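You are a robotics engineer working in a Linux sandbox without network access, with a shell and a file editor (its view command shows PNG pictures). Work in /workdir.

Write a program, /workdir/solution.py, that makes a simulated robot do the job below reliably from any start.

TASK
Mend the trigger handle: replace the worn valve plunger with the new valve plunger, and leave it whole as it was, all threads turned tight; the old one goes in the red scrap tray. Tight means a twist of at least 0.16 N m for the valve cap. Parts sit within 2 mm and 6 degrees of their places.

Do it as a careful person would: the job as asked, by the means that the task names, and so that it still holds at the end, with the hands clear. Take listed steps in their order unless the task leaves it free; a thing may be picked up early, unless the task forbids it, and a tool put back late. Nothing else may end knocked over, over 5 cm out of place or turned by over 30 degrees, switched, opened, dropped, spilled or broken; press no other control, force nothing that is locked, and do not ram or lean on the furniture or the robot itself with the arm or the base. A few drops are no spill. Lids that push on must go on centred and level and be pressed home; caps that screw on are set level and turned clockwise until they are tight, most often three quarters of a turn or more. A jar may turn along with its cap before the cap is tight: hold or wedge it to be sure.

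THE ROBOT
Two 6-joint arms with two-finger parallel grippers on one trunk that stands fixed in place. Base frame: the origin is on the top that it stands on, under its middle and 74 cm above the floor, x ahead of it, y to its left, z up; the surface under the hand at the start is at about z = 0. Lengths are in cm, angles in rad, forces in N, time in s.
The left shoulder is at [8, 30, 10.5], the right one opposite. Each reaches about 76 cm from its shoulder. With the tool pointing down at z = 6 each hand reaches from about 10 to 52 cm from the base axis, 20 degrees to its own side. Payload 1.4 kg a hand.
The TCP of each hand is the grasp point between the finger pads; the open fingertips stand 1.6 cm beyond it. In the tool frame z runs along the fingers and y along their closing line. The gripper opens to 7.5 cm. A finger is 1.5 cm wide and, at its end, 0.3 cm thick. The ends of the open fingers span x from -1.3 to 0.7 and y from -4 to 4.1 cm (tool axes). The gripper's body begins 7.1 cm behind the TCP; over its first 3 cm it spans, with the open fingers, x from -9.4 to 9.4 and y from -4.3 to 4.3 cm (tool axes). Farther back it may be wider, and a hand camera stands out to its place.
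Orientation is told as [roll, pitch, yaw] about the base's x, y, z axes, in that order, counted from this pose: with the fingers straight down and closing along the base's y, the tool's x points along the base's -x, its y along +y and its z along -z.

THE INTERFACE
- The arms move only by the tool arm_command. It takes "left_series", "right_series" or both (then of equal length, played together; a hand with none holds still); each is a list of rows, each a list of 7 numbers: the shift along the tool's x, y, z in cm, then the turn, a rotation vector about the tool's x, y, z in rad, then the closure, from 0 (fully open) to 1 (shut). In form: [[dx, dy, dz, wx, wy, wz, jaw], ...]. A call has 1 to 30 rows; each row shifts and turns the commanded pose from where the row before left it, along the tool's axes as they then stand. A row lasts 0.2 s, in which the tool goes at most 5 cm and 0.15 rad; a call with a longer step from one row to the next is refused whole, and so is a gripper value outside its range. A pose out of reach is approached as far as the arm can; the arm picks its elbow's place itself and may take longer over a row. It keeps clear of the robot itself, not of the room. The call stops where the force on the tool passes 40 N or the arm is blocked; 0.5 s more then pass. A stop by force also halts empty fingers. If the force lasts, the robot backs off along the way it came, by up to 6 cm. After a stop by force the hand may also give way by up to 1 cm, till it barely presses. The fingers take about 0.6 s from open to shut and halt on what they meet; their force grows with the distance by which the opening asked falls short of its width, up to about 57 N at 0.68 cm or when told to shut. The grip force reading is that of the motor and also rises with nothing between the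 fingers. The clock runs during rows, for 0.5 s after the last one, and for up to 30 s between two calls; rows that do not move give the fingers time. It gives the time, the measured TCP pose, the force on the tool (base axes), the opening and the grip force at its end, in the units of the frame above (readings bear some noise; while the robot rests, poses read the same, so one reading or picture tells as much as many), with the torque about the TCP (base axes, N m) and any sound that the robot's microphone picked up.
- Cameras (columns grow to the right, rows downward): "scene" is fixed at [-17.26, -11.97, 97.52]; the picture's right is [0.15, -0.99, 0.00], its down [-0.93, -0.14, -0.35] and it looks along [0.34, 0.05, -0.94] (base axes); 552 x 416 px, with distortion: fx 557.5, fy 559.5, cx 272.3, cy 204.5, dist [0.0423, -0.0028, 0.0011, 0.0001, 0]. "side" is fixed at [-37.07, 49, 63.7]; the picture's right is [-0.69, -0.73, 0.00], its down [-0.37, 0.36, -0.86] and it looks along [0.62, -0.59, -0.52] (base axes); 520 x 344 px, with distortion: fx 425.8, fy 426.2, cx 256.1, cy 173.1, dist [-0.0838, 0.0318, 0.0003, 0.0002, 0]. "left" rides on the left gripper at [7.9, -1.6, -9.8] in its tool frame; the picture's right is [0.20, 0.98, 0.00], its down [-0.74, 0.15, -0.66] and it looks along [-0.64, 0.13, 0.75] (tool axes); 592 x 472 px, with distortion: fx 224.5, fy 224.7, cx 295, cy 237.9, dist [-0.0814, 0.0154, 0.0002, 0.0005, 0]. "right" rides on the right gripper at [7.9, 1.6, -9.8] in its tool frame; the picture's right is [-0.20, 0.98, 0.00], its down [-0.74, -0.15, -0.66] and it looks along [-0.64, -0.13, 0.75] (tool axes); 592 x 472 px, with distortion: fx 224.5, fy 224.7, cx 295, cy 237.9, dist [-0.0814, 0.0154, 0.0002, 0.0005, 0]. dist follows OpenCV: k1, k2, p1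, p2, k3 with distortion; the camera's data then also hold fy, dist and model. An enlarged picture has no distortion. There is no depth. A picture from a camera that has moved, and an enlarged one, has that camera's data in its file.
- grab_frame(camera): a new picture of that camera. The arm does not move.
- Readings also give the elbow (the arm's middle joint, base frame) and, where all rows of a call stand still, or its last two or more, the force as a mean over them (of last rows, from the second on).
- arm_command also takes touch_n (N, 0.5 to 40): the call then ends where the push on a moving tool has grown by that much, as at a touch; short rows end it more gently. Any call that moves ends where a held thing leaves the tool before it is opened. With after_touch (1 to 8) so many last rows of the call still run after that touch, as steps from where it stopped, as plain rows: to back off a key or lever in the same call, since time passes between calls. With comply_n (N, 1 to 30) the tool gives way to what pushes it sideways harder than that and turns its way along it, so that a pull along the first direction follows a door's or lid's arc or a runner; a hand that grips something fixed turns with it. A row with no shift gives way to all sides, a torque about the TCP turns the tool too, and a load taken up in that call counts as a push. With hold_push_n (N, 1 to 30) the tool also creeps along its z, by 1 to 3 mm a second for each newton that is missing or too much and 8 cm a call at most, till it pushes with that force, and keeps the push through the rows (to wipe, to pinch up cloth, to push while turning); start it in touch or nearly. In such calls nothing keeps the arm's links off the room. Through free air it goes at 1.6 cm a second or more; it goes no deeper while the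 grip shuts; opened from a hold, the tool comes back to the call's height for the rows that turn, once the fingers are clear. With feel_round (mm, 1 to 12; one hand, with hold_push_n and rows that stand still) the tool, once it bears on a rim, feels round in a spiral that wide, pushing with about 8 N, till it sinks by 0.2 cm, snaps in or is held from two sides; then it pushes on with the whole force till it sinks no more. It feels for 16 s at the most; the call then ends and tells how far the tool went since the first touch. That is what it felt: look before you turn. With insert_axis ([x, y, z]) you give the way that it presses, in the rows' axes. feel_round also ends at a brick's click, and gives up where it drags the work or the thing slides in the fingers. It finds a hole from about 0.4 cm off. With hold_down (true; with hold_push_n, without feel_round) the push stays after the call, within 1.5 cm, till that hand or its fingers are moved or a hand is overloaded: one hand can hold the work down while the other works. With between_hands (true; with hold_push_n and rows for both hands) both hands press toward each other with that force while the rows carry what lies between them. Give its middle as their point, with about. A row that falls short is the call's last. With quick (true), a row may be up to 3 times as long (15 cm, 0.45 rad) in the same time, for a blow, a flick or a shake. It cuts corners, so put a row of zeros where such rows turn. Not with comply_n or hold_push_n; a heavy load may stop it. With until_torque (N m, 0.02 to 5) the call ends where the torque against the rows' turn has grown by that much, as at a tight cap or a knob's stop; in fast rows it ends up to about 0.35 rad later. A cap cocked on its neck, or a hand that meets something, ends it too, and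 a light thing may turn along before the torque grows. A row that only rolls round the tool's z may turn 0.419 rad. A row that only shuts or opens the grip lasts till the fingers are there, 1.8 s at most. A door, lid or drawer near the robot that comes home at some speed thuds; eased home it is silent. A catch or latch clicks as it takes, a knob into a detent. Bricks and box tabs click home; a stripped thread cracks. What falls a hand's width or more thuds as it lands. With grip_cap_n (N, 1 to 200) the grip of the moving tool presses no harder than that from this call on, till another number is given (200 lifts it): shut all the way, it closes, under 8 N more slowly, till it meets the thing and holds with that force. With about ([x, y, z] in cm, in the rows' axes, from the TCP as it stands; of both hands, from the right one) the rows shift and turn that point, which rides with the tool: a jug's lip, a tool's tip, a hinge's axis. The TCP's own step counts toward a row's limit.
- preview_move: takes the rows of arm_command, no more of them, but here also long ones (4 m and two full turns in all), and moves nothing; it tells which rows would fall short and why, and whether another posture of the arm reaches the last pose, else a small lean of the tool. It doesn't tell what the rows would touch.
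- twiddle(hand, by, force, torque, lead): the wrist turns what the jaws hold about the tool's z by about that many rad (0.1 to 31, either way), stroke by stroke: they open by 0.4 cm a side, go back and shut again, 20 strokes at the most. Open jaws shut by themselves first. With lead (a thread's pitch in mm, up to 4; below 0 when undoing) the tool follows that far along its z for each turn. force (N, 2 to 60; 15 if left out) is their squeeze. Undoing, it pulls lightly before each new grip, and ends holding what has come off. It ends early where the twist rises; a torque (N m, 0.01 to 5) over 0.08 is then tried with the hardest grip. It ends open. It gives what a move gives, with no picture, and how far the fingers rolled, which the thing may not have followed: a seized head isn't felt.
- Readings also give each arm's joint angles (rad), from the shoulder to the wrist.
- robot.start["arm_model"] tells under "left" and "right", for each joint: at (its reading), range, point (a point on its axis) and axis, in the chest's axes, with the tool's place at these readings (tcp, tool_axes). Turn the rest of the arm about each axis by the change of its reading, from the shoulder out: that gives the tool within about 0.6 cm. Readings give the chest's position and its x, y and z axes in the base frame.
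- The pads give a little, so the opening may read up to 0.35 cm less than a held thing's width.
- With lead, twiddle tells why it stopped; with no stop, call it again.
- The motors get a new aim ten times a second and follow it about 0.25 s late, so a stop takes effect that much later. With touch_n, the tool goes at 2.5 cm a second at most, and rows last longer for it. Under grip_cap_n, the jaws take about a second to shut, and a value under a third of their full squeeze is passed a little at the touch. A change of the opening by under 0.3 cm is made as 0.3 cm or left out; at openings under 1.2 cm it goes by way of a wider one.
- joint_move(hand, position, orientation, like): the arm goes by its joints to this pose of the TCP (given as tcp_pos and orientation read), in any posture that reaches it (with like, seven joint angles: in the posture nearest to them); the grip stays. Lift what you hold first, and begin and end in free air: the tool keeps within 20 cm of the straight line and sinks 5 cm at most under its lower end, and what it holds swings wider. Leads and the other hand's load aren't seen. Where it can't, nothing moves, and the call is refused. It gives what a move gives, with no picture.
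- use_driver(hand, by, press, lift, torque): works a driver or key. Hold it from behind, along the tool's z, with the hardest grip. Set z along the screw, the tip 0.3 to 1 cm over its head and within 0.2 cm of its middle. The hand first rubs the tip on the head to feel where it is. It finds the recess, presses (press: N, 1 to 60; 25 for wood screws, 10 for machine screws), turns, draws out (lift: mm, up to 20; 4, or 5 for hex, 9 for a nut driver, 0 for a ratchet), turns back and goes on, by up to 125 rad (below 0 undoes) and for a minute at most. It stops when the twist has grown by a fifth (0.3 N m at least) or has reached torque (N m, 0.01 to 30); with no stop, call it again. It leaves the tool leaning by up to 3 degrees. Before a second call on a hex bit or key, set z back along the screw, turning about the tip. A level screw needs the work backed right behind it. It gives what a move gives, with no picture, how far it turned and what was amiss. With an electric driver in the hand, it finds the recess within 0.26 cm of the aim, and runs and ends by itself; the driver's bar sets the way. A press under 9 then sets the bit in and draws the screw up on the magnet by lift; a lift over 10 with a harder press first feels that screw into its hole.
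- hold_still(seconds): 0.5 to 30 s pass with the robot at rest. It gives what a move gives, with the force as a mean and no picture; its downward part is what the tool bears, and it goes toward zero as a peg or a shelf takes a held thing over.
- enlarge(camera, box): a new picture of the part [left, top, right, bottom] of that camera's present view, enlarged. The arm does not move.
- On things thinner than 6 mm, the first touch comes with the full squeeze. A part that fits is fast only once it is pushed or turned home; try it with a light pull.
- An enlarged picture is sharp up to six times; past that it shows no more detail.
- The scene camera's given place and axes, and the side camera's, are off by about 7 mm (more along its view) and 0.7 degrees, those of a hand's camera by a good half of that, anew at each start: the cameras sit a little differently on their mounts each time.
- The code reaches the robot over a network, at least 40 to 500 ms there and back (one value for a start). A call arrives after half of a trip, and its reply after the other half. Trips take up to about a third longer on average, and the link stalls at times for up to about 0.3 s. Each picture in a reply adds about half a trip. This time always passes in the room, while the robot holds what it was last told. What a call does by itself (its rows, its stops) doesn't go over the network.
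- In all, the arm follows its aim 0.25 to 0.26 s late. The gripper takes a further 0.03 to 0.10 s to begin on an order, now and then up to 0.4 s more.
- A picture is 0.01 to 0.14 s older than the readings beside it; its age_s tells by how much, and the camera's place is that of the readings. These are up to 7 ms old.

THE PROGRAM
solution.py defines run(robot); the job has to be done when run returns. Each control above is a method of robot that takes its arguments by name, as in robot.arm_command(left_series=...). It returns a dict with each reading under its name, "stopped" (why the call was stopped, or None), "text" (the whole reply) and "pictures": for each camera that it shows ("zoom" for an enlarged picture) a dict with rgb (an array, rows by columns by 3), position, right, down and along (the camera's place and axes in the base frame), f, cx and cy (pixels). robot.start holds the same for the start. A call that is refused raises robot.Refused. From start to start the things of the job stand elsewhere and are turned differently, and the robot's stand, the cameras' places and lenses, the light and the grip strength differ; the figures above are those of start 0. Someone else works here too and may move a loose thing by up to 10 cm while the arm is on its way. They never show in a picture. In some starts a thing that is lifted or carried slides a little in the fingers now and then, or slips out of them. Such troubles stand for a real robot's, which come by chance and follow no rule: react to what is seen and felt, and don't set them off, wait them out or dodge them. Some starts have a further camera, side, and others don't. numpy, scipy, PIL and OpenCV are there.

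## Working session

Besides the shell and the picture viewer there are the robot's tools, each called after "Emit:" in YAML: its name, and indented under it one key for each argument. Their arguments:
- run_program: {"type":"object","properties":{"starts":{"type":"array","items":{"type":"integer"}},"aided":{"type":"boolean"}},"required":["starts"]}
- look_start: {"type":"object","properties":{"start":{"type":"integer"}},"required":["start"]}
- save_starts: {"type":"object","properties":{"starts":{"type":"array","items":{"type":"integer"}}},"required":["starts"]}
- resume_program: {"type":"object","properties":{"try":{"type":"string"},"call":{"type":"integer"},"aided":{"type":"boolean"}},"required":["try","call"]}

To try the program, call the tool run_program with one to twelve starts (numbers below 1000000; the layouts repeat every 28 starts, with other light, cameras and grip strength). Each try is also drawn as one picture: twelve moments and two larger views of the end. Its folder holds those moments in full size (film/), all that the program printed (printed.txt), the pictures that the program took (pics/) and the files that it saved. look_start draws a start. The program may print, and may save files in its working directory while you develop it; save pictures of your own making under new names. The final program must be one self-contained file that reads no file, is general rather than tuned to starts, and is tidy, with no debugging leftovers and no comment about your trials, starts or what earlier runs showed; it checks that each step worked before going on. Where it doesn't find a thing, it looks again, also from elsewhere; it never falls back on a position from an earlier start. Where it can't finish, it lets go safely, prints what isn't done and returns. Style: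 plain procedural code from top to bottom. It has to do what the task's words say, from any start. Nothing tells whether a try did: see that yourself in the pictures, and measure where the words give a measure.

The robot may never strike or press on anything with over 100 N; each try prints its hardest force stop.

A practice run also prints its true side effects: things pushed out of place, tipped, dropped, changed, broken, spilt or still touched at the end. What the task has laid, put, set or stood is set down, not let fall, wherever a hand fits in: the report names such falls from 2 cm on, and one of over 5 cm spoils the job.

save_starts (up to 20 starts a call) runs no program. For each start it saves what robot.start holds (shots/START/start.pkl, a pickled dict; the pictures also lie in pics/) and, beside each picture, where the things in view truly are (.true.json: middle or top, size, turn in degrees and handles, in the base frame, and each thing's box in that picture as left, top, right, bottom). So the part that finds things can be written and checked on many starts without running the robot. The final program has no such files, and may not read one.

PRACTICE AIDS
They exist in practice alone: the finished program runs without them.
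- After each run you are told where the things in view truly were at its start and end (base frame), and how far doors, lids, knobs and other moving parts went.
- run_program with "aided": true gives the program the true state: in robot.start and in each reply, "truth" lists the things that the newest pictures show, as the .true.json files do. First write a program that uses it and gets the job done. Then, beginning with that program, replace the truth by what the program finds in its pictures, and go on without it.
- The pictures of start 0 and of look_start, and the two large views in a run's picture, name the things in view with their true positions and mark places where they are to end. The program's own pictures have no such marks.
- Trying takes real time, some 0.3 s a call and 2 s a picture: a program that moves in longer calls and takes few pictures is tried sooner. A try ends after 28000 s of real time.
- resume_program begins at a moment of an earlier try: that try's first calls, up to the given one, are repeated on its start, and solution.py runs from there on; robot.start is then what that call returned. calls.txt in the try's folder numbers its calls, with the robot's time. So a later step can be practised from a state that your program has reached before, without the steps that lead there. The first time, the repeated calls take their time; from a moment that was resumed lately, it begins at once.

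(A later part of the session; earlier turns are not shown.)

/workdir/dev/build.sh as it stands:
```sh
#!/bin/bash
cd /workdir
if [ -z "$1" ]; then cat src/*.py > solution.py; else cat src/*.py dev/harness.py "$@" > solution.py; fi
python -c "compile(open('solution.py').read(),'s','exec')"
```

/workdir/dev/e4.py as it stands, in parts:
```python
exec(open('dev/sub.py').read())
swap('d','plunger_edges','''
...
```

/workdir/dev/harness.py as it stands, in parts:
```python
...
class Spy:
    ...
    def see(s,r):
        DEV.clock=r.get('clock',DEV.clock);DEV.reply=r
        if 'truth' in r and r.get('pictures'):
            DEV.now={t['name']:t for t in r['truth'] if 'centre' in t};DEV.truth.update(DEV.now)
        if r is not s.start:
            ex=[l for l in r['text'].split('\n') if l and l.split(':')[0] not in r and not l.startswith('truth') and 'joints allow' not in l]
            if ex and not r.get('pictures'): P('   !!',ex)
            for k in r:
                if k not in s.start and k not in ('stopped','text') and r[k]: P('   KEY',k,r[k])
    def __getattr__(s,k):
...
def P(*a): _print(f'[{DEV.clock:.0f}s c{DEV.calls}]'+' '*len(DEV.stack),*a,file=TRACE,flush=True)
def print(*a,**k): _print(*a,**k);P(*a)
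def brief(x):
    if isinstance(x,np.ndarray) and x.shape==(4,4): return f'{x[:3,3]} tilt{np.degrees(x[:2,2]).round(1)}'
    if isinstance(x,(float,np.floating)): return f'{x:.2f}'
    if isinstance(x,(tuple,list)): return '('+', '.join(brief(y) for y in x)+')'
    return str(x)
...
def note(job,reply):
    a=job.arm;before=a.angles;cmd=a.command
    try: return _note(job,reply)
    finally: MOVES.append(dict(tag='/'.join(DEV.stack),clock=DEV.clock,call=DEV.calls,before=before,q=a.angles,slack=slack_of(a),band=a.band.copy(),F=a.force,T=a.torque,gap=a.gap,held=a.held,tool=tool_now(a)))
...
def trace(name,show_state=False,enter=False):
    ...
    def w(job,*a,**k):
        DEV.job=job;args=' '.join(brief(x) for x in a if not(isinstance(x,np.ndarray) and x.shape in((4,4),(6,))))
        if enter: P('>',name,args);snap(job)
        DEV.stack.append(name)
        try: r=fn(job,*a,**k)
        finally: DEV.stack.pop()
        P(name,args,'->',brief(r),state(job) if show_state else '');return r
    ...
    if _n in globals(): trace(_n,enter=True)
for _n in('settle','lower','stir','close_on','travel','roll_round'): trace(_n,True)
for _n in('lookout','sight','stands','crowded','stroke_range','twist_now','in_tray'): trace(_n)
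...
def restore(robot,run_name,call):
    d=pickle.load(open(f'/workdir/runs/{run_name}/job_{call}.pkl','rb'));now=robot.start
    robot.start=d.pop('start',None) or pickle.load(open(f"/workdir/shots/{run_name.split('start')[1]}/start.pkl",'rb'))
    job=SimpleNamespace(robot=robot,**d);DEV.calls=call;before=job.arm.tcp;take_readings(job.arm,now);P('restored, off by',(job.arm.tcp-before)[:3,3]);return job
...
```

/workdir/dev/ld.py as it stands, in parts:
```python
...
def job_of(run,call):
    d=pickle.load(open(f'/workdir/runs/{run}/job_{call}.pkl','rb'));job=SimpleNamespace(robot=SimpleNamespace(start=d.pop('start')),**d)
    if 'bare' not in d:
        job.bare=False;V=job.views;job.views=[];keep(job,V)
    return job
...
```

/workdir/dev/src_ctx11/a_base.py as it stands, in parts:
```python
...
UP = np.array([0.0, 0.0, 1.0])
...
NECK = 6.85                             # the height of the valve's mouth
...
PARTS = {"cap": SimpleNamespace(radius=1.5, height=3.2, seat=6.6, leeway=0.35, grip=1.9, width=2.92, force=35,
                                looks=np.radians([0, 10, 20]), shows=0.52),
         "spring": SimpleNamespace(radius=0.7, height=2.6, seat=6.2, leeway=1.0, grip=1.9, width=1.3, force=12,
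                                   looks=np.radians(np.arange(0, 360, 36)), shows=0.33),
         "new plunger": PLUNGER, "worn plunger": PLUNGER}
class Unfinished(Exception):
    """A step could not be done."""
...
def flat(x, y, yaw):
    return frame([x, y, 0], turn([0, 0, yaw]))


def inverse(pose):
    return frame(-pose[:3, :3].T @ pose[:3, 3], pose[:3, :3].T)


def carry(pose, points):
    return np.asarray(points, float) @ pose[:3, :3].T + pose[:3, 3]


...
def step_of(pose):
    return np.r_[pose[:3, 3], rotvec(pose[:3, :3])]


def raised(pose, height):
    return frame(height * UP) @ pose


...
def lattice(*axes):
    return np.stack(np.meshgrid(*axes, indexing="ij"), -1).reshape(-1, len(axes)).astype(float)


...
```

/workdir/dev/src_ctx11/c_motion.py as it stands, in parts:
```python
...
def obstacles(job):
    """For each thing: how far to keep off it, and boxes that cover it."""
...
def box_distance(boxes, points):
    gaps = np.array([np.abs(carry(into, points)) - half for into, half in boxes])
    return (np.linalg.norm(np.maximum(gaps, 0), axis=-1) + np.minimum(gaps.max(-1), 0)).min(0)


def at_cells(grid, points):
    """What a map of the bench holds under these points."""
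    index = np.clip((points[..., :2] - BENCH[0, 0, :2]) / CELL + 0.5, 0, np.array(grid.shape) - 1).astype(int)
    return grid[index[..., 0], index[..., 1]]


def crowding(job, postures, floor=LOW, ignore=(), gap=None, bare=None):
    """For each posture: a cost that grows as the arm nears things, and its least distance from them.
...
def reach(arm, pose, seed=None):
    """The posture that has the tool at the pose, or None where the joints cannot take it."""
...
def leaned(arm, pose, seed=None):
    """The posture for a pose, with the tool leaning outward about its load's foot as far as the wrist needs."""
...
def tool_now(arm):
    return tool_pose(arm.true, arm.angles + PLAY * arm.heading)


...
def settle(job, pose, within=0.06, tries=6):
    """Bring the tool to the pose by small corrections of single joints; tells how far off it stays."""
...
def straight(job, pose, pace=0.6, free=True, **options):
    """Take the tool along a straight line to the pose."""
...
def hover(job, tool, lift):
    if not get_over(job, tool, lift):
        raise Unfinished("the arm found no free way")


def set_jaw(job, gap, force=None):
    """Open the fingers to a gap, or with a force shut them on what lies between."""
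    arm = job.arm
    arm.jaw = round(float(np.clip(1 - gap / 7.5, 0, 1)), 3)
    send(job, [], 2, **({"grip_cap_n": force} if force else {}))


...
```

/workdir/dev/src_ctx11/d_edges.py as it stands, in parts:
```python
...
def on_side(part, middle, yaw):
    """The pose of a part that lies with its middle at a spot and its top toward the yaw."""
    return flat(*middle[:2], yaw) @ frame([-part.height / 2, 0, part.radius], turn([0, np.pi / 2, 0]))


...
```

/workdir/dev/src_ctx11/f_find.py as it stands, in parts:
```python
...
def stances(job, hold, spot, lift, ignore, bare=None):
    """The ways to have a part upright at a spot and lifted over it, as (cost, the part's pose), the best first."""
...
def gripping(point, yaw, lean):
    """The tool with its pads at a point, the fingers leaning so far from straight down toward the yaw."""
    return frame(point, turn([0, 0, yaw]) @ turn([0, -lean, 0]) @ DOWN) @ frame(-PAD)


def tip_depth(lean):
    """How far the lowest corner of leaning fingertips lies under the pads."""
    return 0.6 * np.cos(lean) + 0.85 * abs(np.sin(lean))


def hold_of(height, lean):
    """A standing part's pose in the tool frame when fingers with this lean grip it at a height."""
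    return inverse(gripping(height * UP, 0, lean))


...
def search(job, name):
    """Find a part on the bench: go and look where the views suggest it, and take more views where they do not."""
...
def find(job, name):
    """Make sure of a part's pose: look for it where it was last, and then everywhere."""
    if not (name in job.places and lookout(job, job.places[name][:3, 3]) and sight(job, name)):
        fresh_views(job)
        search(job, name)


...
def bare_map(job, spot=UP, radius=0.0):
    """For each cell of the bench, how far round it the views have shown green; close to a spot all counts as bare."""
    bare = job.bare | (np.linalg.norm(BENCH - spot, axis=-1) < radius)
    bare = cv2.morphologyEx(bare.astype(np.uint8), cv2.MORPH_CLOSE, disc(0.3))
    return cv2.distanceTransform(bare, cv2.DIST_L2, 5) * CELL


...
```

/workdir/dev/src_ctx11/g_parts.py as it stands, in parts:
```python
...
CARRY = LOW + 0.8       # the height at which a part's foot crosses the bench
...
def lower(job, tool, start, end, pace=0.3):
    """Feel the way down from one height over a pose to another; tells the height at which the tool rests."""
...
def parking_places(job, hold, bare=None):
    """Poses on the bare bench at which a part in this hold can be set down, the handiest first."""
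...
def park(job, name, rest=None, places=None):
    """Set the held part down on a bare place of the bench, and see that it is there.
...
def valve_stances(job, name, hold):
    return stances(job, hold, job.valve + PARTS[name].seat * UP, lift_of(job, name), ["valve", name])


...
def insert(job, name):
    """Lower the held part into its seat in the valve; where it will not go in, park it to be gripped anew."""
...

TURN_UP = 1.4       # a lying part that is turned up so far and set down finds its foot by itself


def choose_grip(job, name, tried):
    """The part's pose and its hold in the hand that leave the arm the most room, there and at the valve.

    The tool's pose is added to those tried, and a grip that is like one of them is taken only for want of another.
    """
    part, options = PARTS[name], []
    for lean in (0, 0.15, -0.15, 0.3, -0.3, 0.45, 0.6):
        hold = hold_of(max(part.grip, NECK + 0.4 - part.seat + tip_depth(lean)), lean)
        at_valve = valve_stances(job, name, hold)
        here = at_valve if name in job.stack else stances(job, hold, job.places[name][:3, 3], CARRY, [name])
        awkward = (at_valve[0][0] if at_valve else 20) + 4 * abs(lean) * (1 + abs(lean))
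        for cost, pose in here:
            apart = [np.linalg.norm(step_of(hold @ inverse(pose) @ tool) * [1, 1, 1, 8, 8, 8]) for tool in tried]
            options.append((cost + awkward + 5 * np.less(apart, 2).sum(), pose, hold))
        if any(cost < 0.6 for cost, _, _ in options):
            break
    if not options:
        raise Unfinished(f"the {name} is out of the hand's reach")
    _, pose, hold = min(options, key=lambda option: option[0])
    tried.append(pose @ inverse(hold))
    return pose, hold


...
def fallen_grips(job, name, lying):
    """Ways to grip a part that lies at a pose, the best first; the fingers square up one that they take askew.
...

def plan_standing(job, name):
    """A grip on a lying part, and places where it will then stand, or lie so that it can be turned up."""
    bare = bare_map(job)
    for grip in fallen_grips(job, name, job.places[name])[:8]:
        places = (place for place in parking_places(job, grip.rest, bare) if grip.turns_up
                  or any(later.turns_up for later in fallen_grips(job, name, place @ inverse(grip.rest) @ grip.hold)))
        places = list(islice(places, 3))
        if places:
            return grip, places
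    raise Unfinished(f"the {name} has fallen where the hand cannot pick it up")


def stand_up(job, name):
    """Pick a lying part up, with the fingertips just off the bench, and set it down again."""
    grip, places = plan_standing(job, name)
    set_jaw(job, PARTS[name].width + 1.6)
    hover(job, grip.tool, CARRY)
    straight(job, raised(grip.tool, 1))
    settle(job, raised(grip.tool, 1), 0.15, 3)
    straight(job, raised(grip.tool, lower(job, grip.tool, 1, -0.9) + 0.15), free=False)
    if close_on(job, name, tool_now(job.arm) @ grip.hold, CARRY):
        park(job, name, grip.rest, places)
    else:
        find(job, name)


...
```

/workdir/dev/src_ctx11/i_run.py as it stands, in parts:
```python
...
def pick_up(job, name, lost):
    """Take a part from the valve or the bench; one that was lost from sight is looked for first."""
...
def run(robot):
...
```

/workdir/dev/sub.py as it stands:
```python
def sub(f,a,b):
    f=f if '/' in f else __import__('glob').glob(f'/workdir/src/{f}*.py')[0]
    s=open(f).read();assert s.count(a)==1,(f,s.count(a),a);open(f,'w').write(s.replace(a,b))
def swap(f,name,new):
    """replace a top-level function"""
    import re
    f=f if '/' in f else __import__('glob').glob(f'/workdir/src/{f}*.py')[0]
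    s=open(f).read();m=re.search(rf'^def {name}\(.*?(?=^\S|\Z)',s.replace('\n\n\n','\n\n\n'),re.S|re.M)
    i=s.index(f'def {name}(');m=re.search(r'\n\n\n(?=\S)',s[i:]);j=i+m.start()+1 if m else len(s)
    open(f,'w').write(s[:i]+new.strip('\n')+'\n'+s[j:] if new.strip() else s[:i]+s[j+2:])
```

```bash
cd /workdir && cat dev/ld.py; cat > dev/t100.py <<'E'
exec(open('/workdir/dev/ld.py').read())
import re
from multiprocessing import Pool
name='new plunger';N=int(sys.argv[1])
def one(run):
    T=open(f'/workdir/runs/{run}/trace.txt').read();m=re.search(rf'c(\d+)\] > take_from_bench {name}',T)
    if not m: return ''
    job=job_of(run,m.group(1));job.arm.gap=3.0;rng=np.random.default_rng(1);p0=job.places.pop(name)[:3,3]*[1,1,0];part=PARTS[name];bad=[];n=0;up=0;t=time.time()
    B=[b for _,bs in obstacles(job).values() for b in bs]
    while n<N:
        yaw=rng.uniform(0,6.28);p=p0+rng.uniform(1.5,3.5)*np.array([np.cos(yaw),np.sin(yaw),0]);yaw+=rng.normal()*.4
        pose=on_side(part,p,yaw)
        if box_distance(B,carry(pose,lattice([0],[0],[.6,2.2,4]))).min()<.7: continue
        n+=1;job.places[name]=pose
        try: g,pl=plan_standing(job,name);up+=g.turns_up
        except Unfinished:
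            o=job.places.pop(name);near=min((round(float(box_distance(b,p+.7*UP)),1),k) for k,(_,b) in obstacles(job).items());job.places[name]=o
            bad.append((round(float(np.linalg.norm((p-job.arm.true.points[0])[:2]))),*near,len(fallen_grips(job,name,o))))
        job.places.pop(name)
    return f'L{int(run.split("start")[1])%28} {p0[:2].round(1)} up {up} bad {len(bad)}/{N} {(time.time()-t)/N:.1f}s {bad}'
runs={}
for r in sorted(glob.glob('/workdir/runs/03[89]_*')+glob.glob('/workdir/runs/040_*')): runs[int(r.split('start')[1])%28]=r.split('/')[-1]
sel=[int(a) for a in sys.argv[2:]] or sorted(runs)
with Pool(2) as P:
    for r in P.imap(one,[runs[k] for k in sel]): print(r,flush=True)
E
time timeout 560 python dev/t100.py 10
```

```text
import glob,pickle,sys,time,os
sys.path.insert(0,'/workdir/dev');from lay import truth as TR
for _f in sorted(glob.glob('/workdir/src/*.py')): exec(compile(open(_f).read(),_f,'exec'))
np.set_printoptions(precision=2,suppress=True,linewidth=200)
def start_of(s): return pickle.load(open(f'/workdir/shots/{s}/start.pkl','rb'))
def sheet(ims,cols,out='/workdir/dev/m.png'):
    w=max(i.shape[1] for i in ims);h=max(i.shape[0] for i in ims);T=[np.pad(i,((0,h-i.shape[0]),(0,w-i.shape[1]),(0,0))) for i in ims]
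    while len(T)%cols: T.append(0*T[0])
    cv2.imwrite(out,np.vstack([np.hstack(T[i:i+cols]) for i in range(0,len(T),cols)]))
def drawfit(view,model,pose,S=1):
    im=cv2.resize(view.rgb[:,:,::-1],None,fx=S,fy=S,interpolation=cv2.INTER_CUBIC).copy()
    e=model(carry(inverse(pose),view.pose[:3,3]));u,n,seen=edge_pixels(view,pose,e)
    for p,s in zip(u,seen):
        if abs(p).max()<2000: cv2.circle(im,tuple(np.round((p+.5)*S-.5).astype(int).tolist()),1,(255,0,255) if s else (0,255,255),-1)
    return im
def log_of(run):
    L=pickle.load(open(f'/workdir/runs/{run}/log.pkl','rb'))
    for e in L:
        e['view']=SimpleNamespace(rgb=cv2.imdecode(e['jpg'],1),pose=e['pose'].copy(),lens=e['lens'],dist=e['dist'],maps=None,robot=None,grip=None,specks={})
    return L
def refine(items,model_of,g,steps,spread_g=None,rounds=5,widths=(2,1.5),extra=None):
    """items: namespaces view,image,pose,prior,spread,grain,arg ; model_of(g,arg)->model(eye). BA over dict g (keys in steps)."""
    keys=list(steps);g0=dict(g)
    for it in range(rounds):
        H=np.diag([1/steps[k]**2 for k in keys]);b=-H@np.array([g[k]-g0[k] for k in keys]);n=0;tot=0;rs=[]
        for d in items:
            m=model_of(g,d.arg);f=fit_edges(d.view,d.image,m,d.pose,d.prior,d.spread,widths,d.grain);d.pose=f.pose;d.fit=f
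            if f.share<getattr(d,'least',.5): continue
            eye=carry(inverse(d.pose),d.view.pose[:3,3]);E=m(eye);u,nr,seen=edge_pixels(d.view,d.pose,E)
            ms,fo=find_edges(d.image,u,nr,E,widths[-1],d.grain);ok=fo&seen;t=u+nr*ms[:,None]
            def res(E,pose): return np.r_[((project(d.view,carry(pose,E[ok,:3]))-t[ok])*nr[ok]).sum(1)/d.grain/.5,step_of(inverse(d.prior)@pose)/d.spread]
            r=res(E,d.pose);Jg=[]
            for k in keys:
                E2=model_of({**g,k:g[k]+1e-4},d.arg)(eye)
                Jg.append((res(E2,d.pose)-r)/1e-4 if len(E2)==len(E) else 0*r)
            Jg=np.array(Jg).T;Jp=np.array([(res(E,d.pose@nudge(s))-r)/1e-4 for s in 1e-4*np.eye(6)]).T
            K=np.eye(len(MIXES))[E[ok,9].astype(int)];nb=len(MIXES)
            Jp=np.vstack([np.c_[Jp,np.vstack([K,np.zeros((6,nb))])],np.c_[np.zeros((nb,6)),2*np.eye(nb)]]);Jg=np.vstack([Jg,np.zeros((nb,len(keys)))]);r=np.r_[r,np.zeros(nb)]
            w=np.r_[1/np.sqrt(1+(r[:ok.sum()]/1.0)**2),np.ones(6+nb)];Jg*=w[:,None];Jp*=w[:,None];r=r*w
            Q=lambda X:X-Jp@np.linalg.lstsq(Jp,X,rcond=None)[0]
            H+=Jg.T@Q(Jg);b-=Jg.T@Q(r);n+=1;tot+=f.share
        dx=np.linalg.solve(H,b)
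        for k,v in zip(keys,dx): g[k]+=v
        print(it,n,round(tot/max(n,1),3),'maxstep',np.abs(dx).max().round(3),flush=True)
    print({k:round(float(v),3) for k,v in g.items()});print('sd',dict(zip(keys,np.sqrt(np.diag(np.linalg.inv(H))).round(3).tolist())))
    return g
def recal(run,s,verbose=False):
    """calibrate again from a log, as the program would; returns arm, other, handle, log"""
    L=log_of(run);h=L[0]['cam'];st=start_of(s);a=make_arm(st,h);o=make_arm(st,'left' if h=='right' else 'right');cam0=a.camera;H=L[0]['places']['handle'];exp=step_of(H)[[0,1,5]];S=[];pics=[st['pictures'][h]]
    for e in L:
        if e['tag']!='cal' or e['box']: continue
        v=e['view'];a.angles=e['angles'];a.heading=e['heading'];pics.append({**pics[0],'rgb':v.rgb});F=fit_fingers(pics,cam0)
        if not S: a.camera=inverse(F.pose)
        v.pose=tool_now(a)@a.camera;v.robot=robot_depth(v,[a,o]);guess=H
        if len(S)<2:
            place,score=locate([v],HANDLE_PROBES,.6,guess[:2,3],8);guess=flat(*place) if score>.4 else guess
        f=fit_handle(v,guess,rough=len(S)<4)
        if f:
            if verbose: print('   ',round(f.share,2),round(F.share,2),step_of(inverse(guess@frame(9*UP))@f.pose@frame(9*UP))*[1,1,1,57,57,57])
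            S.append(make_sighting(a,v,f));a.true,a.camera,H,ms=solve_calibration(a,S,F,exp)
    print(run,len(S),np.degrees(a.read.zero-a.true.zero).round(1),step_of(a.true.tool@inverse(a.read.tool)).round(3),step_of(H)[[0,1,5]],TR(s)['valve cap']['centre'],ms.round(1))
    for e in L:
        a.angles=e['angles'];a.heading=e['heading'];a.gap=e['gap'];e['view'].pose=tool_now(a)@a.camera;e['view'].robot=robot_depth(e['view'],[a,o]);e['tool']=tool_now(a)
    return a,o,H,L
def job_of(run,call):
    d=pickle.load(open(f'/workdir/runs/{run}/job_{call}.pkl','rb'));job=SimpleNamespace(robot=SimpleNamespace(start=d.pop('start')),**d)
    if 'bare' not in d:
        job.bare=False;V=job.views;job.views=[];keep(job,V)
    return job
def rooms_of(job,q,gap=None):
    c,r=arm_spheres(job.arm,q,job.arm.gap if gap is None else gap)
    return {n:(round(float((box_distance(b,c)[0]-r).min()),1),int((box_distance(b,c)[0]-r).argmin())) for n,(m,b) in obstacles(job).items()}
def all_views(job,run,call):
    a=job.arm;keep=a.angles,a.gap,a.held;V=[]
    for e in log_of(run):
        if e['box'] is None and e['call']<=int(call):
            v=e['view'];a.angles=e['angles'];a.gap=e['gap'];a.held=None
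            if e['cam']==a.hand: v.pose=tool_pose(a.true,a.angles)@a.camera
            v.robot=robot_depth(v,[a,job.other]);v.bare=None;V.append(v)
    a.angles,a.gap,a.held=keep
    for v in job.views: v.bare=None
    first=sorted(glob.glob(f'/workdir/runs/{run}/job_*.pkl'),key=lambda f:int(f.split('_')[-1][:-4]))[0]
    V0=pickle.load(open(first,'rb'))['views'][:2]
    for v in V0: v.bare=None
    job.views=V0+V;job.recent=0
L0 [ 22.4 -24.8] up 1.0 bad 0/10 0.8s []
L1 [ 12.5 -50.3] up 6.0 bad 0/10 0.8s []
L2 [14.8  3. ] up 3.0 bad 0/10 1.0s []
L3 [21.4 12.6] up 2.0 bad 2/10 0.8s [(25, 4.6, 'leaflet', 0), (25, 3.8, 'leaflet', 0)]
L4 [ 22.2 -28.3] up 0.0 bad 0/10 1.7s []
L5 [6.2 3.3] up 3.0 bad 2/10 0.6s [(26, 4.1, 'foot', 0), (24, 2.8, 'foot', 0)]
L6 [15.  -6.7] up 6.0 bad 0/10 0.7s []
L7 [16.9  0.9] up 6.0 bad 0/10 0.7s []
L8 [25.9 12.2] up 3.0 bad 0/10 1.4s []
L9 [  6.  -12.4] up 0.0 bad 3/10 0.9s [(20, 5.0, 'foot', 0), (20, 5.7, 'foot', 0), (19, 5.9, 'handle', 0)]
L10 [  9.7 -55.9] up 7.0 bad 0/10 0.6s []
L11 [21.6 17.8] up 1.0 bad 0/10 1.0s []
L12 [  7.6 -11.7] up 1.0 bad 1/10 0.8s [(21, 5.1, 'foot', 0)]
L13 [ 45.2 -22.5] up 4.0 bad 2/10 0.5s [(40, 1.7, 'handle', 0), (38, 1.5, 'handle', 0)]
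L14 [19.1 15.4] up 6.0 bad 2/10 0.4s [(19, 1.5, 'handle', 0), (18, 1.6, 'handle', 0)]
L15 [19.  -4.2] up 2.0 bad 0/10 0.9s []
L16 [ 11.5 -18.3] up 2.0 bad 1/10 0.7s [(12, 9.3, 'spring', 0)]
L17 [11.5  3.4] up 2.0 bad 5/10 0.4s [(27, 2.9, 'foot', 0), (24, 2.1, 'handle', 0), (25, 1.9, 'handle', 0), (26, 2.2, 'handle', 0), (29, 3.3, 'foot', 0)]
L18 [52.3 31.3] up 3.0 bad 1/10 0.7s [(45, 1.5, 'handle', 0)]
L19 [ 21.1 -18.2] up 0.0 bad 3/10 0.9s [(22, 3.3, 'leaflet', 0), (20, 2.1, 'handle', 0), (22, 3.8, 'leaflet', 0)]
L20 [22.5 -1.3] up 2.0 bad 0/10 0.9s []
L21 [ 22.8 -58. ] up 7.0 bad 0/10 0.6s []
L22 [22.2 18.3] up 1.0 bad 0/10 1.5s []
L23 [21.   0.9] up 3.0 bad 0/10 1.2s []
L24 [ 21.7 -38.9] up 1.0 bad 0/10 1.4s []
L25 [21.1 22. ] up 1.0 bad 1/10 1.1s [(15, 2.0, 'handle', 0)]
L26 [  9.8 -15.3] up 3.0 bad 0/10 1.1s []
L27 [22.2 19.3] up 2.0 bad 0/10 1.0s []
real	2m6.067s
user	4m3.983s
sys	0m3.904s
```

```bash
cd /workdir && python - <<'E'
exec(open('dev/sub.py').read())
swap('g','fallen_grips','''
def fallen_grips(job, name, lying, turns_up):
    """Ways to grip a part that lies at a pose, the best first; the fingers square up one that they take askew.

    To be turned up it is taken by its top with leaning fingers; to be laid elsewhere, also by its foot or from end
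    to end. A grip has a width, the tool's pose and, in that frame, the part's pose (hold) and the pose that is to
    come onto the bench (rest).
    """
    arm, part, grips = job.arm, PARTS[name], []
    middle, yaw = carry(lying, part.height / 2 * UP), np.arctan2(lying[1, 2], lying[0, 2])
    bare, ends = bare_map(job, middle, 4), [0, np.pi] if name == "spring" else [0]
    leans, skews = np.linspace(-0.75, 0.75, 7), [0, -0.45, 0.45]
    if turns_up:
        ways = [lattice([part.grip], [part.width], [-0.65, -0.55, -0.45, -0.35], [0], [np.pi], ends),
                lattice([part.grip], [part.width], [0.6, 0.7, 0.8], [0], [0], ends)]
    else:
        ways = [lattice([part.grip], [part.width], leans, skews, [0, np.pi], [0]),
                lattice([0.8], [2 * part.radius - 0.1], leans, skews, [0, np.pi], [0]),
                lattice([part.height / 2], [part.height - 0.1], leans, [0], [-np.pi / 2, np.pi / 2], [0])]
    for along, width, lean, skew, facing, end in np.vstack(ways):
        x, y, _ = carry(on_side(part, middle, yaw + end), along * UP)
        pose = flat(x, y, skew) @ flat(-x, -y, 0) @ on_side(part, middle, yaw + end)
        to_foot = yaw + end + skew + np.pi
        tool = gripping([x, y, max(part.radius, tip_depth(lean))], to_foot + facing, lean)
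        low = reach(arm, tool)
        high = None if low is None else leaned(arm, raised(tool, CARRY), low)
        if high is None:
            continue
        cost, room = crowding(job, [low, high], -0.5, [name], width + SPARE, bare if abs(lean) > 0.3 else None)
        rest = hold_of(along, lean - np.sign(lean) * TURN_UP) if turns_up else inverse(tool) @ flat(x, y, to_foot)
        if room.min() > 0.2:
            awkward = -abs(lean) if turns_up else 2 * abs(lean) + 3 * abs(skew) + 0.2 * width
            grips.append(SimpleNamespace(width=width, tool=tool, hold=inverse(tool) @ pose, rest=rest,
                                         cost=cost.sum() + awkward,way=(along,lean,skew,facing),turns_up=turns_up))
    return sorted(grips, key=lambda grip: grip.cost)
''')
swap('g','plan_standing','''
def plan_standing(job, name):
    """A grip on a lying part, and places where it will then stand, or lie so that it can be turned up."""
    bare = bare_map(job)
    for turns_up in (True, False):
        for grip in fallen_grips(job, name, job.places[name], turns_up)[:8]:
            places = (place for place in parking_places(job, grip.rest, bare)
                      if turns_up or fallen_grips(job, name, place @ inverse(grip.rest) @ grip.hold, True))
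            places = list(islice(places, 3))
            if places:
                return grip, places
    raise Unfinished(f"the {name} has fallen where the hand cannot pick it up")
''')
sub('g','''TURN_UP = 1.4       # a lying part that is turned up so far and set down finds its foot by itself
''','''TURN_UP = 1.4       # a lying part that is turned up so far and set down finds its foot by itself
SPARE = 1.4         # the fingers come down round a lying part so much wider than it is
''')
E
sed -i 's/len(fallen_grips(job,name,o))/len(fallen_grips(job,name,o,False))/; s/try: g,pl=plan_standing(job,name);up+=g.turns_up/try: g,pl=plan_standing(job,name);up+=g.turns_up;W.append(np.round(g.way,1).tolist())/; s/bad=\[\];/bad=[];W=[];/; s/s {bad}/s {bad} {[w for w in W if w[0]<3]}/' dev/t100.py
time timeout 560 python dev/t100.py 10 3 5 9 12 13 14 16 17 18 19 25
```

```text
L3 [21.4 12.6] up 2 bad 0/10 0.8s [] [[0.8, 0.2, 0.0, 3.1], [0.8, 0.2, 0.0, 3.1], [0.8, -0.2, 0.0, 0.0], [0.8, 0.2, 0.0, 0.0], [0.8, 0.2, 0.0, 3.1], [0.8, 0.0, 0.0, 0.0], [0.8, 0.2, 0.0, 3.1], [0.8, 0.0, 0.0, 0.0]]
L5 [6.2 3.3] up 4 bad 0/10 0.6s [] [[0.8, 0.8, 0.0, 0.0]]
L9 [  6.  -12.4] up 0 bad 1/10 1.1s [(20, 5.0, 'foot', 0)] [[0.8, 0.0, 0.0, 0.0], [0.8, 0.2, -0.4, 3.1], [2.2, -0.5, 0.0, -1.6], [0.8, 0.2, 0.0, 0.0], [2.2, 0.2, 0.0, 1.6]]
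L12 [  7.6 -11.7] up 1 bad 0/10 0.8s [] [[0.8, 0.0, 0.0, 0.0], [2.2, 0.0, 0.0, -1.6], [0.8, 0.0, 0.0, 3.1], [0.8, 0.8, 0.4, 3.1], [0.8, -0.2, 0.0, 0.0], [2.2, 0.0, 0.0, 1.6]]
L13 [ 45.2 -22.5] up 4 bad 0/10 0.7s [] [[2.2, 0.0, 0.0, -1.6], [0.8, 0.0, 0.4, 0.0]]
L14 [19.1 15.4] up 6 bad 1/10 0.6s [(19, 1.5, 'handle', 0)] [[0.8, 0.0, 0.0, 3.1], [0.8, 0.0, 0.0, 3.1], [2.2, 0.0, 0.0, 1.6]]
L16 [ 11.5 -18.3] up 2 bad 0/10 0.8s [] [[0.8, 0.0, 0.0, 0.0], [0.8, -0.5, -0.4, 0.0], [2.2, 0.0, 0.0, 1.6], [2.2, -0.2, 0.0, 1.6], [2.2, 0.0, 0.0, 1.6]]
L17 [11.5  3.4] up 2 bad 0/10 1.0s [] [[0.8, 0.5, 0.0, 3.1], [2.2, 0.0, 0.0, 1.6], [0.8, -0.2, 0.0, 0.0], [0.8, 0.0, -0.4, 0.0], [0.8, 0.0, -0.4, 0.0], [0.8, 0.0, 0.0, 0.0], [2.2, -0.2, 0.0, -1.6]]
L18 [52.3 31.3] up 3 bad 0/10 0.6s [] [[2.2, 0.0, 0.0, -1.6]]
L19 [ 21.1 -18.2] up 0 bad 0/10 0.9s [] [[0.8, 0.5, 0.0, 3.1], [0.8, 0.2, 0.0, 3.1], [0.8, 0.5, -0.4, 3.1], [0.8, 0.0, 0.4, 0.0], [0.8, 0.2, 0.0, 3.1], [0.8, 0.2, 0.0, 0.0], [0.8, 0.5, 0.4, 3.1], [0.8, 0.0, 0.0, 0.0], [0.8, 0.5, -0.4, 3.1], [0.8, 0.2, 0.0, 3.1]]
L25 [21.1 22. ] up 1 bad 0/10 1.0s [] [[0.8, 0.0, 0.0, 3.1], [0.8, 0.0, 0.0, 3.1], [0.8, 0.2, 0.0, 3.1], [2.2, 0.0, 0.0, 1.6], [0.8, 0.0, 0.0, 3.1], [0.8, 0.0, -0.4, 0.0], [0.8, 0.2, 0.4, 3.1], [0.8, 0.0, 0.0, 0.0], [0.8, 0.2, 0.0, 3.1]]
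real	0m47.653s
user	1m26.278s
sys	0m2.279s
```

```bash
cd /workdir && ls -t dev/*.py | head -30 | tr '\n' ' '; grep -l "stand_up\|knock" dev/*.py; cat dev/tr.sh dev/tw.sh; cat dev/sum.py | head -30
```

```text
dev/t100.py dev/harness.py dev/x7.py dev/t89.py dev/t88.py dev/t87.py dev/t86.py dev/t85.py dev/t84.py dev/t82.py dev/t83.py dev/t81.py dev/t80.py dev/t79.py dev/t78.py dev/t77.py dev/t76.py dev/t75.py dev/t74.py dev/t73.py dev/t72.py dev/ld.py dev/t69.py dev/t71.py dev/t70.py dev/t68.py dev/t67.py dev/t66.py dev/t65.py dev/t64.py dev/harness.py
#!/bin/bash
# brief trace: run from to
grep -v "roll_round\|twist_now\|settle\|travel  -> True\|stands .* True\|sight .* True" runs/$1/trace.txt | awk -v a=${2:-0} -v b=${3:-9999} '{match($0,/c[0-9]+/);c=substr($0,RSTART+1,RLENGTH-1)+0; if(c>=a&&c<=b) print}' | sed 's/slack \[[^]]*\]//; s/  */ /g' | cut -c1-${4:-120}
for d in runs/$1_*; do echo -n "${d#runs/} "; grep twist_now $d/trace.txt | awk '{print $(NF)}' | awk '{a[NR]=$1} END{n=NR; printf "n=%d last:", n; for(i=n-5;i<=n;i++) printf " %s",a[i]; s=0; for(i=1;i<=n-5;i++) s+=a[i]; if(n>5) printf " mean %.2f", s/(n-5); print ""}'; done
import sys,glob,re
for d in sorted(glob.glob(f'/workdir/runs/{sys.argv[1]}_*'),key=lambda d:int(d.split('start')[1])):
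    try: T=open(d+'/trace.txt').read().split('\n')
    except Exception: print(d,'no trace');continue
    n=lambda p:sum(bool(re.search(p,l)) for l in T)
    print(d.split('/')[-1],T[-2][:16],'stir',n(r'\] *stir'),'none',n('NONE'),'resync',n('RESYNC'),'!!',n('!!'),'search',n('> search'),[l.split('->')[1].strip() for l in T if re.search(r'\] *screw_down',l)],open(d+'/printed.txt').read()[-200:].strip())
```

```bash
cd /workdir && cat dev/x7.py; ls dev/x*.py; python - <<'E'
exec(open('dev/sub.py').read())
swap('g','choose_grip','''
def repeats(tool, tried):
    """How many of the tool poses tried before are much like this one."""
    return sum(np.linalg.norm(step_of(inverse(tool) @ other) * [1, 1, 1, 8, 8, 8]) < 2 for other in tried)


def choose_grip(job, name, tried):
    """The part's pose and its hold in the hand that leave the arm the most room, there and at the valve.

    The tool's pose is added to those tried, and a grip that is like one of them is taken only for want of another.
    """
    part, options = PARTS[name], []
    for lean in (0, 0.15, -0.15, 0.3, -0.3, 0.45, 0.6):
        hold = hold_of(max(part.grip, NECK + 0.4 - part.seat + tip_depth(lean)), lean)
        at_valve = valve_stances(job, name, hold)
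        here = at_valve if name in job.stack else stances(job, hold, job.places[name][:3, 3], CARRY, [name])
        awkward = (at_valve[0][0] if at_valve else 20) + 4 * abs(lean) * (1 + abs(lean))
        options += [(cost + awkward + 5 * repeats(pose @ inverse(hold), tried), pose, hold) for cost, pose in here]
        if any(cost < 0.6 for cost, _, _ in options):
            break
    if not options:
        raise Unfinished(f"the {name} is out of the hand's reach")
    _, pose, hold = min(options, key=lambda option: option[0])
    tried.append(pose @ inverse(hold))
    return pose, hold
''')
swap('g','close_on','''
def close_on(job, name, pose, lift, width=None):
    """Shut the fingers on a part that is at a pose, and lift it; False if they did not get it."""
    arm, part = job.arm, PARTS[name]
    width = width or part.width
    set_jaw(job, 0, part.force)
    if abs(arm.gap - width) < 0.3:
        arm.held, arm.hold = name, inverse(tool_now(arm)) @ pose
        arm.hold[1, 3] -= carry(arm.hold, part.height / 2 * UP)[1]
        job.places.pop(name, None)
        job.stack = [other for other in job.stack if other != name]
    else:
        set_jaw(job, width + 2.2)
    straight(job, raised(tool_now(arm), lift), 0.4)
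    return arm.held == name
''')
swap('g','fallen_grips','''
def fallen_grips(job, name, lying, turns_up):
    """Ways to grip a part that lies at a pose; the fingers square up one that they take askew.

    To be turned up it is taken by its top with leaning fingers; to be laid elsewhere, also by its foot or from end
    to end. A grip has a width, the tool's pose and, in that frame, the part's pose (hold) and the pose that is to
    come onto the bench (rest).
    """
    arm, part, grips = job.arm, PARTS[name], []
    middle, yaw = carry(lying, part.height / 2 * UP), np.arctan2(lying[1, 2], lying[0, 2])
    bare, seen_bare, ends = bare_map(job, middle, 4), bare_map(job), [0, np.pi] if name == "spring" else [0]
    leans, skews = np.linspace(-0.75, 0.75, 7), [0, -0.45, 0.45]
    if turns_up:
        ways = [lattice([part.grip], [part.width], [-0.65, -0.55, -0.45, -0.35], [0], [np.pi], ends),
                lattice([part.grip], [part.width], [0.6, 0.7, 0.8], [0], [0], ends)]
    else:
        ways = [lattice([part.grip], [part.width], leans, skews, [0, np.pi], [0]),
                lattice([0.8], [2 * part.radius - 0.1], leans, skews, [0, np.pi], [0]),
                lattice([part.height / 2], [part.height - 0.1], leans, [0], [-np.pi / 2, np.pi / 2], [0])]
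    for along, width, lean, skew, facing, end in np.vstack(ways):
        x, y, _ = carry(on_side(part, middle, yaw + end), along * UP)
        pose = flat(x, y, skew) @ flat(-x, -y, 0) @ on_side(part, middle, yaw + end)
        to_foot = yaw + end + skew + np.pi
        tool = gripping([x, y, max(part.radius, tip_depth(lean))], to_foot + facing, lean)
        low = reach(arm, tool)
        high = None if low is None else leaned(arm, raised(tool, CARRY), low)
        if high is None:
            continue
        cost, room = crowding(job, [low, high], -0.5, [name], width + SPARE, bare if abs(lean) > 0.3 else None)
        rest = hold_of(along, lean - np.sign(lean) * TURN_UP) if turns_up else inverse(tool) @ flat(x, y, to_foot)
        if room.min() > 0.2:
            tips = carry(tool, lattice([-1, 0.4], [-(width + SPARE) / 2, (width + SPARE) / 2], [0.5]))
            awkward = -abs(lean) if turns_up else 6 + 2 * abs(lean) + 3 * abs(skew) + 0.2 * width
            grips.append(SimpleNamespace(width=width, tool=tool, hold=inverse(tool) @ pose, rest=rest,
                                         cost=cost.sum() + awkward + 2 * (at_cells(seen_bare, tips) < 0.3).sum(),
                                         turns_up=turns_up))
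    return grips
''')
swap('g','plan_standing','''
def plan_standing(job, name, tried):
    """A grip on a lying part, and places where it will then stand, or lie so that it can be turned up."""
    bare = bare_map(job)
    grips = [grip for turns_up in (True, False) for grip in fallen_grips(job, name, job.places[name], turns_up)]
    for grip in sorted(grips, key=lambda grip: grip.cost + 5 * repeats(grip.tool, tried))[:12]:
        places = (place for place in parking_places(job, grip.rest, bare)
                  if grip.turns_up or fallen_grips(job, name, place @ inverse(grip.rest) @ grip.hold, True))
        places = list(islice(places, 3))
        if places:
            tried.append(grip.tool)
            return grip, places
    raise Unfinished(f"the {name} has fallen where the hand cannot pick it up")
''')
swap('g','stand_up','''
def stand_up(job, name, tried):
    """Pick a lying part up, with the fingertips just off the bench, and set it down again."""
    grip, places = plan_standing(job, name, tried)
    set_jaw(job, grip.width + SPARE)
    hover(job, grip.tool, CARRY)
    straight(job, raised(grip.tool, 1))
    settle(job, raised(grip.tool, 1), 0.15, 3)
    straight(job, raised(grip.tool, lower(job, grip.tool, 1, -0.9) + 0.15), free=False)
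    if close_on(job, name, tool_now(job.arm) @ grip.hold, CARRY, grip.width):
        park(job, name, grip.rest, places)
    else:
        find(job, name)
''')
sub('g','''            stand_up(job, name)
''','''            stand_up(job, name, tried)
''')
sub('g','SPARE = 1.4 ','SPARE = 1.5 ')
E
cat > dev/y1.py <<'E'
_ps=plan_standing
def plan_standing(job,name,tried):
    t=time.time();g,pl=_ps(job,name,tried);P('GRIP',name,'w',g.width,'up',g.turns_up,'cost %.1f'%g.cost,brief(g.tool),'lying',brief(job.places[name]),'to',[brief(p) for p in pl],'%.1fs'%(time.time()-t));return g,pl
E
sed -i "s/args=' '.join(brief(x) for x in a if not(isinstance(x,np.ndarray) and x.shape in((4,4),(6,))))/args=' '.join(brief(x) for x in a if not(isinstance(x,list) or isinstance(x,np.ndarray) and x.shape in((4,4),(6,))))/" dev/harness.py
dev/build.sh dev/y1.py; awk 'length>120' src/*.py
```

```text
def _run(robot):
    job=restore(robot,'036_start1519',179)
    cv2.imwrite('before.png',robot.grab_frame(camera='side')['pictures']['side']['rgb'][:,:,::-1])
    move(job,'spring',insert);close_valve(job);withdraw(job)
dev/x1.py
dev/x2.py
dev/x3.py
dev/x4.py
dev/x5.py
dev/x6.py
dev/x7.py
```

Emit:
run_program:
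  starts: [2833]
  aided: false

```text
start 2833: the program ran to its end; ended at 571 s after 317 calls; force stops 0; side effects: none; picture: runs/042_start2833/film.png
truly, at the start (base frame, cm): new valve plunger middle [6.5, 3.6, 2.3], turned 17.0 degrees; valve cap middle [14.5, 20.0, 7.6], turned -90.0 degrees; red scrap tray top [9.2, 50.2, 0.4], turned -125.0 degrees; plain trigger housing middle [46.9, -30.9, 2.3], turned -91.0 degrees; leaflet middle [39.4, 33.0, 13.3], turned -75.0 degrees; returns bench stock tray middle [50.0, -31.0, 2.3], turned -89.0 degrees; plain trigger housing middle [53.1, -30.8, 2.3], turned -86.0 degrees; spares board middle [12.0, -3.5, 0.8], turned -90.0 degrees; red scrap tray middle [9.2, 50.2, 1.5], turned -125.0 degrees
truly, at the end (base frame, cm): new valve plunger middle [14.5, 20.0, 6.3], turned -125.0 degrees; valve spring middle [14.5, 20.0, 7.5], turned -101.0 degrees; valve cap middle [14.5, 20.0, 7.6], turned -23.0 degrees; worn valve plunger middle [8.8, 50.7, 2.7], turned 28.0 degrees; red scrap tray top [9.2, 50.2, 0.4], turned -125.0 degrees; plain trigger housing middle [46.9, -30.9, 2.3], turned -91.0 degrees; returns bench stock tray middle [50.0, -31.0, 2.3], turned -89.0 degrees; plain trigger housing middle [53.1, -30.8, 2.3], turned -86.0 degrees; spares board middle [12.0, -3.5, 0.8], turned -90.0 degrees; leaflet middle [39.4, 33.0, 13.3], turned -75.0 degrees; red scrap tray middle [9.2, 50.2, 1.5], turned -125.0 degrees
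```

```bash
cd /workdir && dev/tr.sh 042_start2833 135 175 170; ls runs/042_start2833/*.pkl; cat > dev/y2.py <<'E'
def _run(robot):
    s=robot.start;print({k:s[k] for k in s if k.startswith('left') or k=='clock'})
    r=robot.enlarge(camera='left',box=[240,160,360,256]);cv2.imwrite('z0.png',r['pictures']['zoom']['rgb'][:,:,::-1])
    for i in range(4):
        r=robot.arm_command(left_series=[[0,0,-0.5,0,0,0,1.0]]*3);print(r['left_tcp_pos'],r['left_finger_gap'],r['left_gripper_force'],r['left_wrist_force'],r['stopped'])
        r=robot.enlarge(camera='left',box=[240,160,360,256]);cv2.imwrite(f'z{i+1}.png',r['pictures']['zoom']['rgb'][:,:,::-1])
E
dev/build.sh dev/y2.py
```

```text
[262s c135] KEY left joints allow a turn about the tool's z of [2.269, -2.094]
[262s c135] lower 1.20 -1.50 0.40 -> -0.67 tcp [ 8.98 50.72 4.56] tilt[-0.2 0.3] gap 0.78 foot [ 8.94 50.84 -0.27] tilt[ 0. -0.3]
[263s c136] KEY left joints allow a turn about the tool's z of [2.269, -2.094]
[264s c137] KEY left_mean force [0.1, -0.41, -1.54]
[264s c137] KEY right_mean force [-0.26, 0.26, 0.06]
[264s c137] KEY left joints allow a turn about the tool's z of [2.269, -2.094]
[267s c138] KEY left joints allow a turn about the tool's z of [2.269, -2.094]
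[267s c139] in_tray -> True 
[267s c139] scrap worn plunger -> True 
[267s c139] > take_from_bench new plunger
[269s c140] KEY left_mean force [-1.56, -0.68, -3.8]
[269s c140] KEY right_mean force [-0.11, -0.07, -0.03]
[269s c140] KEY left joints allow a turn about the tool's z of [2.269, -2.094]
[280s c141] KEY left joints allow a turn about the tool's z of [3.665, -0.698]
[280s c142] fit new plunger share 0.76 n 128 at [ 6.34 3.46 -0.02] tilt[0.3 0.9] d [0.08 0.24 0.17] 
[282s c143] KEY left joints allow a turn about the tool's z of [2.269, -0.698]
[282s c144] fit new plunger share 0.80 n 134 at [6.33 3.47 0.04] tilt[0.3 0.8] d [-0.01 0.01 0.06] 
[284s c145] KEY left hand out of reach, approached as far as the arm can row 1 (row 1: the arm would meet the robot's body; short by 0.3 cm and 0.017 rad)
[284s c145] KEY left joints allow a turn about the tool's z of [0.0, -0.698]
[285s c146] RESYNC
[286s c147] KEY left joints allow a turn about the tool's z of [0.175, -0.698]
[287s c148] KEY left joints allow a turn about the tool's z of [0.175, -0.698]
[289s c149] KEY left_mean force [0.87, -4.11, 0.32]
[289s c149] KEY right_mean force [-0.22, -0.01, 0.14]
[289s c149] KEY left joints allow a turn about the tool's z of [2.269, -0.698]
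[293s c150] KEY left joints allow a turn about the tool's z of [3.491, -0.698]
[293s c150] close_on new plunger 5.30 -> True tcp [6.66 3.52 9.97] tilt[-17.2 -0. ] gap 0.78 foot [6.39 3.55 5.04] tilt[ 0. -0.3]
[293s c151] fit new plunger share 0.90 n 82 at [6.38 3.6 5.09] tilt[ 0.5 -0.2] d [-0.01 0.04 0.04] 
[293s c151] take_from_bench new plunger -> None 
[293s c151] > insert new plunger
[299s c152] KEY left joints allow a turn about the tool's z of [0.0, -2.967]
[299s c153] fit new plunger share 0.86 n 78 at [14.38 20.2 7.93] tilt[0.7 0.2] d [ 0.01 -0. 0.02] 
[300s c154] KEY left joints allow a turn about the tool's z of [0.524, -3.316]
[301s c155] KEY left joints allow a turn about the tool's z of [0.524, -3.142]
[302s c156] KEY left joints allow a turn about the tool's z of [0.524, -3.316]
[304s c157] KEY left joints allow a turn about the tool's z of [0.524, -3.142]
[305s c158] KEY left joints allow a turn about the tool's z of [0.349, -3.142]
[306s c159] KEY left joints allow a turn about the tool's z of [0.524, -3.142]
[307s c160] KEY left joints allow a turn about the tool's z of [0.349, -3.142]
[308s c161] KEY left joints allow a turn about the tool's z of [0.698, -3.491]
[309s c162] KEY left joints allow a turn about the tool's z of [0.698, -3.316]
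[310s c163] KEY left joints allow a turn about the tool's z of [0.698, -3.491]
[311s c164] KEY left joints allow a turn about the tool's z of [0.873, -3.491]
[312s c165] KEY left joints allow a turn about the tool's z of [1.047, -3.491]
[314s c166] KEY left joints allow a turn about the tool's z of [1.047, -3.491]
[315s c167] KEY left joints allow a turn about the tool's z of [1.047, -3.491]
[316s c168] KEY left joints allow a turn about the tool's z of [1.047, -3.491]
[317s c169] KEY left joints allow a turn about the tool's z of [1.047, -3.491]
[318s c170] KEY left joints allow a turn about the tool's z of [0.873, -3.491]
[319s c171] KEY left joints allow a turn about the tool's z of [0.873, -3.491]
[320s c172] KEY left joints allow a turn about the tool's z of [0.873, -3.491]
[321s c173] KEY left joints allow a turn about the tool's z of [0.873, -0.873]
[321s c173] lower 3.45 -0.40 -> -0.08 tcp [14.29 19.87 8.79] tilt[13.3 10.6] gap 0.78 foot [14.54 19.99 3.92] tilt[-0.3 -0.1]
[322s c174] KEY left joints allow a turn about the tool's z of [0.873, -3.316]
[324s c175] KEY left_mean force [1.49, 0.06, -0.08]
[324s c175] KEY right_mean force [-0.02, 0.04, -0.03]
[324s c175] KEY left joints allow a turn about the tool's z of [0.873, -3.316]
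runs/042_start2833/job_113.pkl
runs/042_start2833/job_124.pkl
runs/042_start2833/job_139.pkl
runs/042_start2833/job_151.pkl
runs/042_start2833/job_176.pkl
runs/042_start2833/job_18.pkl
runs/042_start2833/job_185.pkl
runs/042_start2833/job_20.pkl
runs/042_start2833/job_207.pkl
runs/042_start2833/job_222.pkl
runs/042_start2833/job_244.pkl
runs/042_start2833/job_76.pkl
runs/042_start2833/job_89.pkl
runs/042_start2833/job_98.pkl
runs/042_start2833/log.pkl
runs/042_start2833/moves.pkl
```

Emit:
resume_program:
  try: "041_start2833"
  call: 148
  aided: false

```text
start 2833: the program ran to its end; ended at 295 s after 9 calls; force stops 0; side effects: none; picture: runs/043_start2833/film.png
truly, at the start (base frame, cm): new valve plunger middle [6.5, 3.6, 2.3], turned 17.0 degrees; valve cap middle [14.5, 20.0, 7.6], turned -90.0 degrees; red scrap tray top [9.2, 50.2, 0.4], turned -125.0 degrees; plain trigger housing middle [46.9, -30.9, 2.3], turned -91.0 degrees; leaflet middle [39.4, 33.0, 13.3], turned -75.0 degrees; returns bench stock tray middle [50.0, -31.0, 2.3], turned -89.0 degrees; plain trigger housing middle [53.1, -30.8, 2.3], turned -86.0 degrees; spares board middle [12.0, -3.5, 0.8], turned -90.0 degrees; red scrap tray middle [9.2, 50.2, 1.5], turned -125.0 degrees
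truly, at the end (base frame, cm): new valve plunger middle [7.9, 3.8, 2.3], turned 14.0 degrees; valve cap middle [24.0, 16.2, 1.6], turned -38.0 degrees; worn valve plunger middle [8.8, 50.6, 2.7], turned 30.0 degrees; red scrap tray top [9.2, 50.2, 0.4], turned -125.0 degrees; spares board middle [12.0, -3.5, 0.8], turned -90.0 degrees; plain trigger housing middle [46.9, -30.9, 2.3], turned -91.0 degrees; returns bench stock tray middle [50.0, -31.0, 2.3], turned -89.0 degrees; plain trigger housing middle [53.1, -30.8, 2.3], turned -86.0 degrees; leaflet middle [39.4, 33.0, 13.3], turned -75.0 degrees
{'clock': 287.8, 'left_tcp_pos': [6.67, 3.45, 5.5], 'left_orientation': [0.019, 0.333, 0.122], 'left_wrist_force': [-0.6, -1.5, 3.2], 'left_mean force': [-0.65, -1.06, 2.6], 'left_torque': [0.11, -0.1, 0.03], 'left_finger_gap': 0.78, 'left_gripper_force': 39.0, 'left_joint angles': [1.192, 0.119, 0.0, 2.084, 1.045, 1.253, 1.293], 'left_elbow': [7.89, 25.2, 36.69], "left joints allow a turn about the tool's z of": [2.269, -0.698]}
[6.97, 3.85, 5.76] 0.78 39.2 [-3.1, 1.7, -2.8] None
[7.32, 3.95, 6.88] 0.78 38.6 [-2.0, 0.2, -4.7] None
[7.91, 3.88, 8.35] 0.0 36.9 [-0.5, 0.4, 0.1] stopped in row 3 (left hand): the held thing left the tool; the commanded pose is now the measured one
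[8.26, 3.89, 9.23] 0.0 37.2 [-2.9, 1.7, -3.6] None
```

```bash
cd /workdir && sed -i "s/if k not in s.start and k not in ('stopped','text') and r\[k\]/if k not in s.start and k not in ('stopped','text') and 'joints allow' not in k and 'mean force' not in k and r[k]/" dev/harness.py && cat > dev/y3.py <<'E'
def resync(job):
    note(job, job.robot.joint_move(hand=job.arm.hand, **job.arm.reading));job.arm.command=job.arm.tcp
def _run(robot):
    job=restore(robot,'042_start2833',139);job.arm.jaw=0.6;resync(job)
    pick_up(job,'new plunger',True);print(insert(job,'new plunger'))
E
dev/build.sh dev/y1.py dev/y3.py
```

```text
(no output)
```

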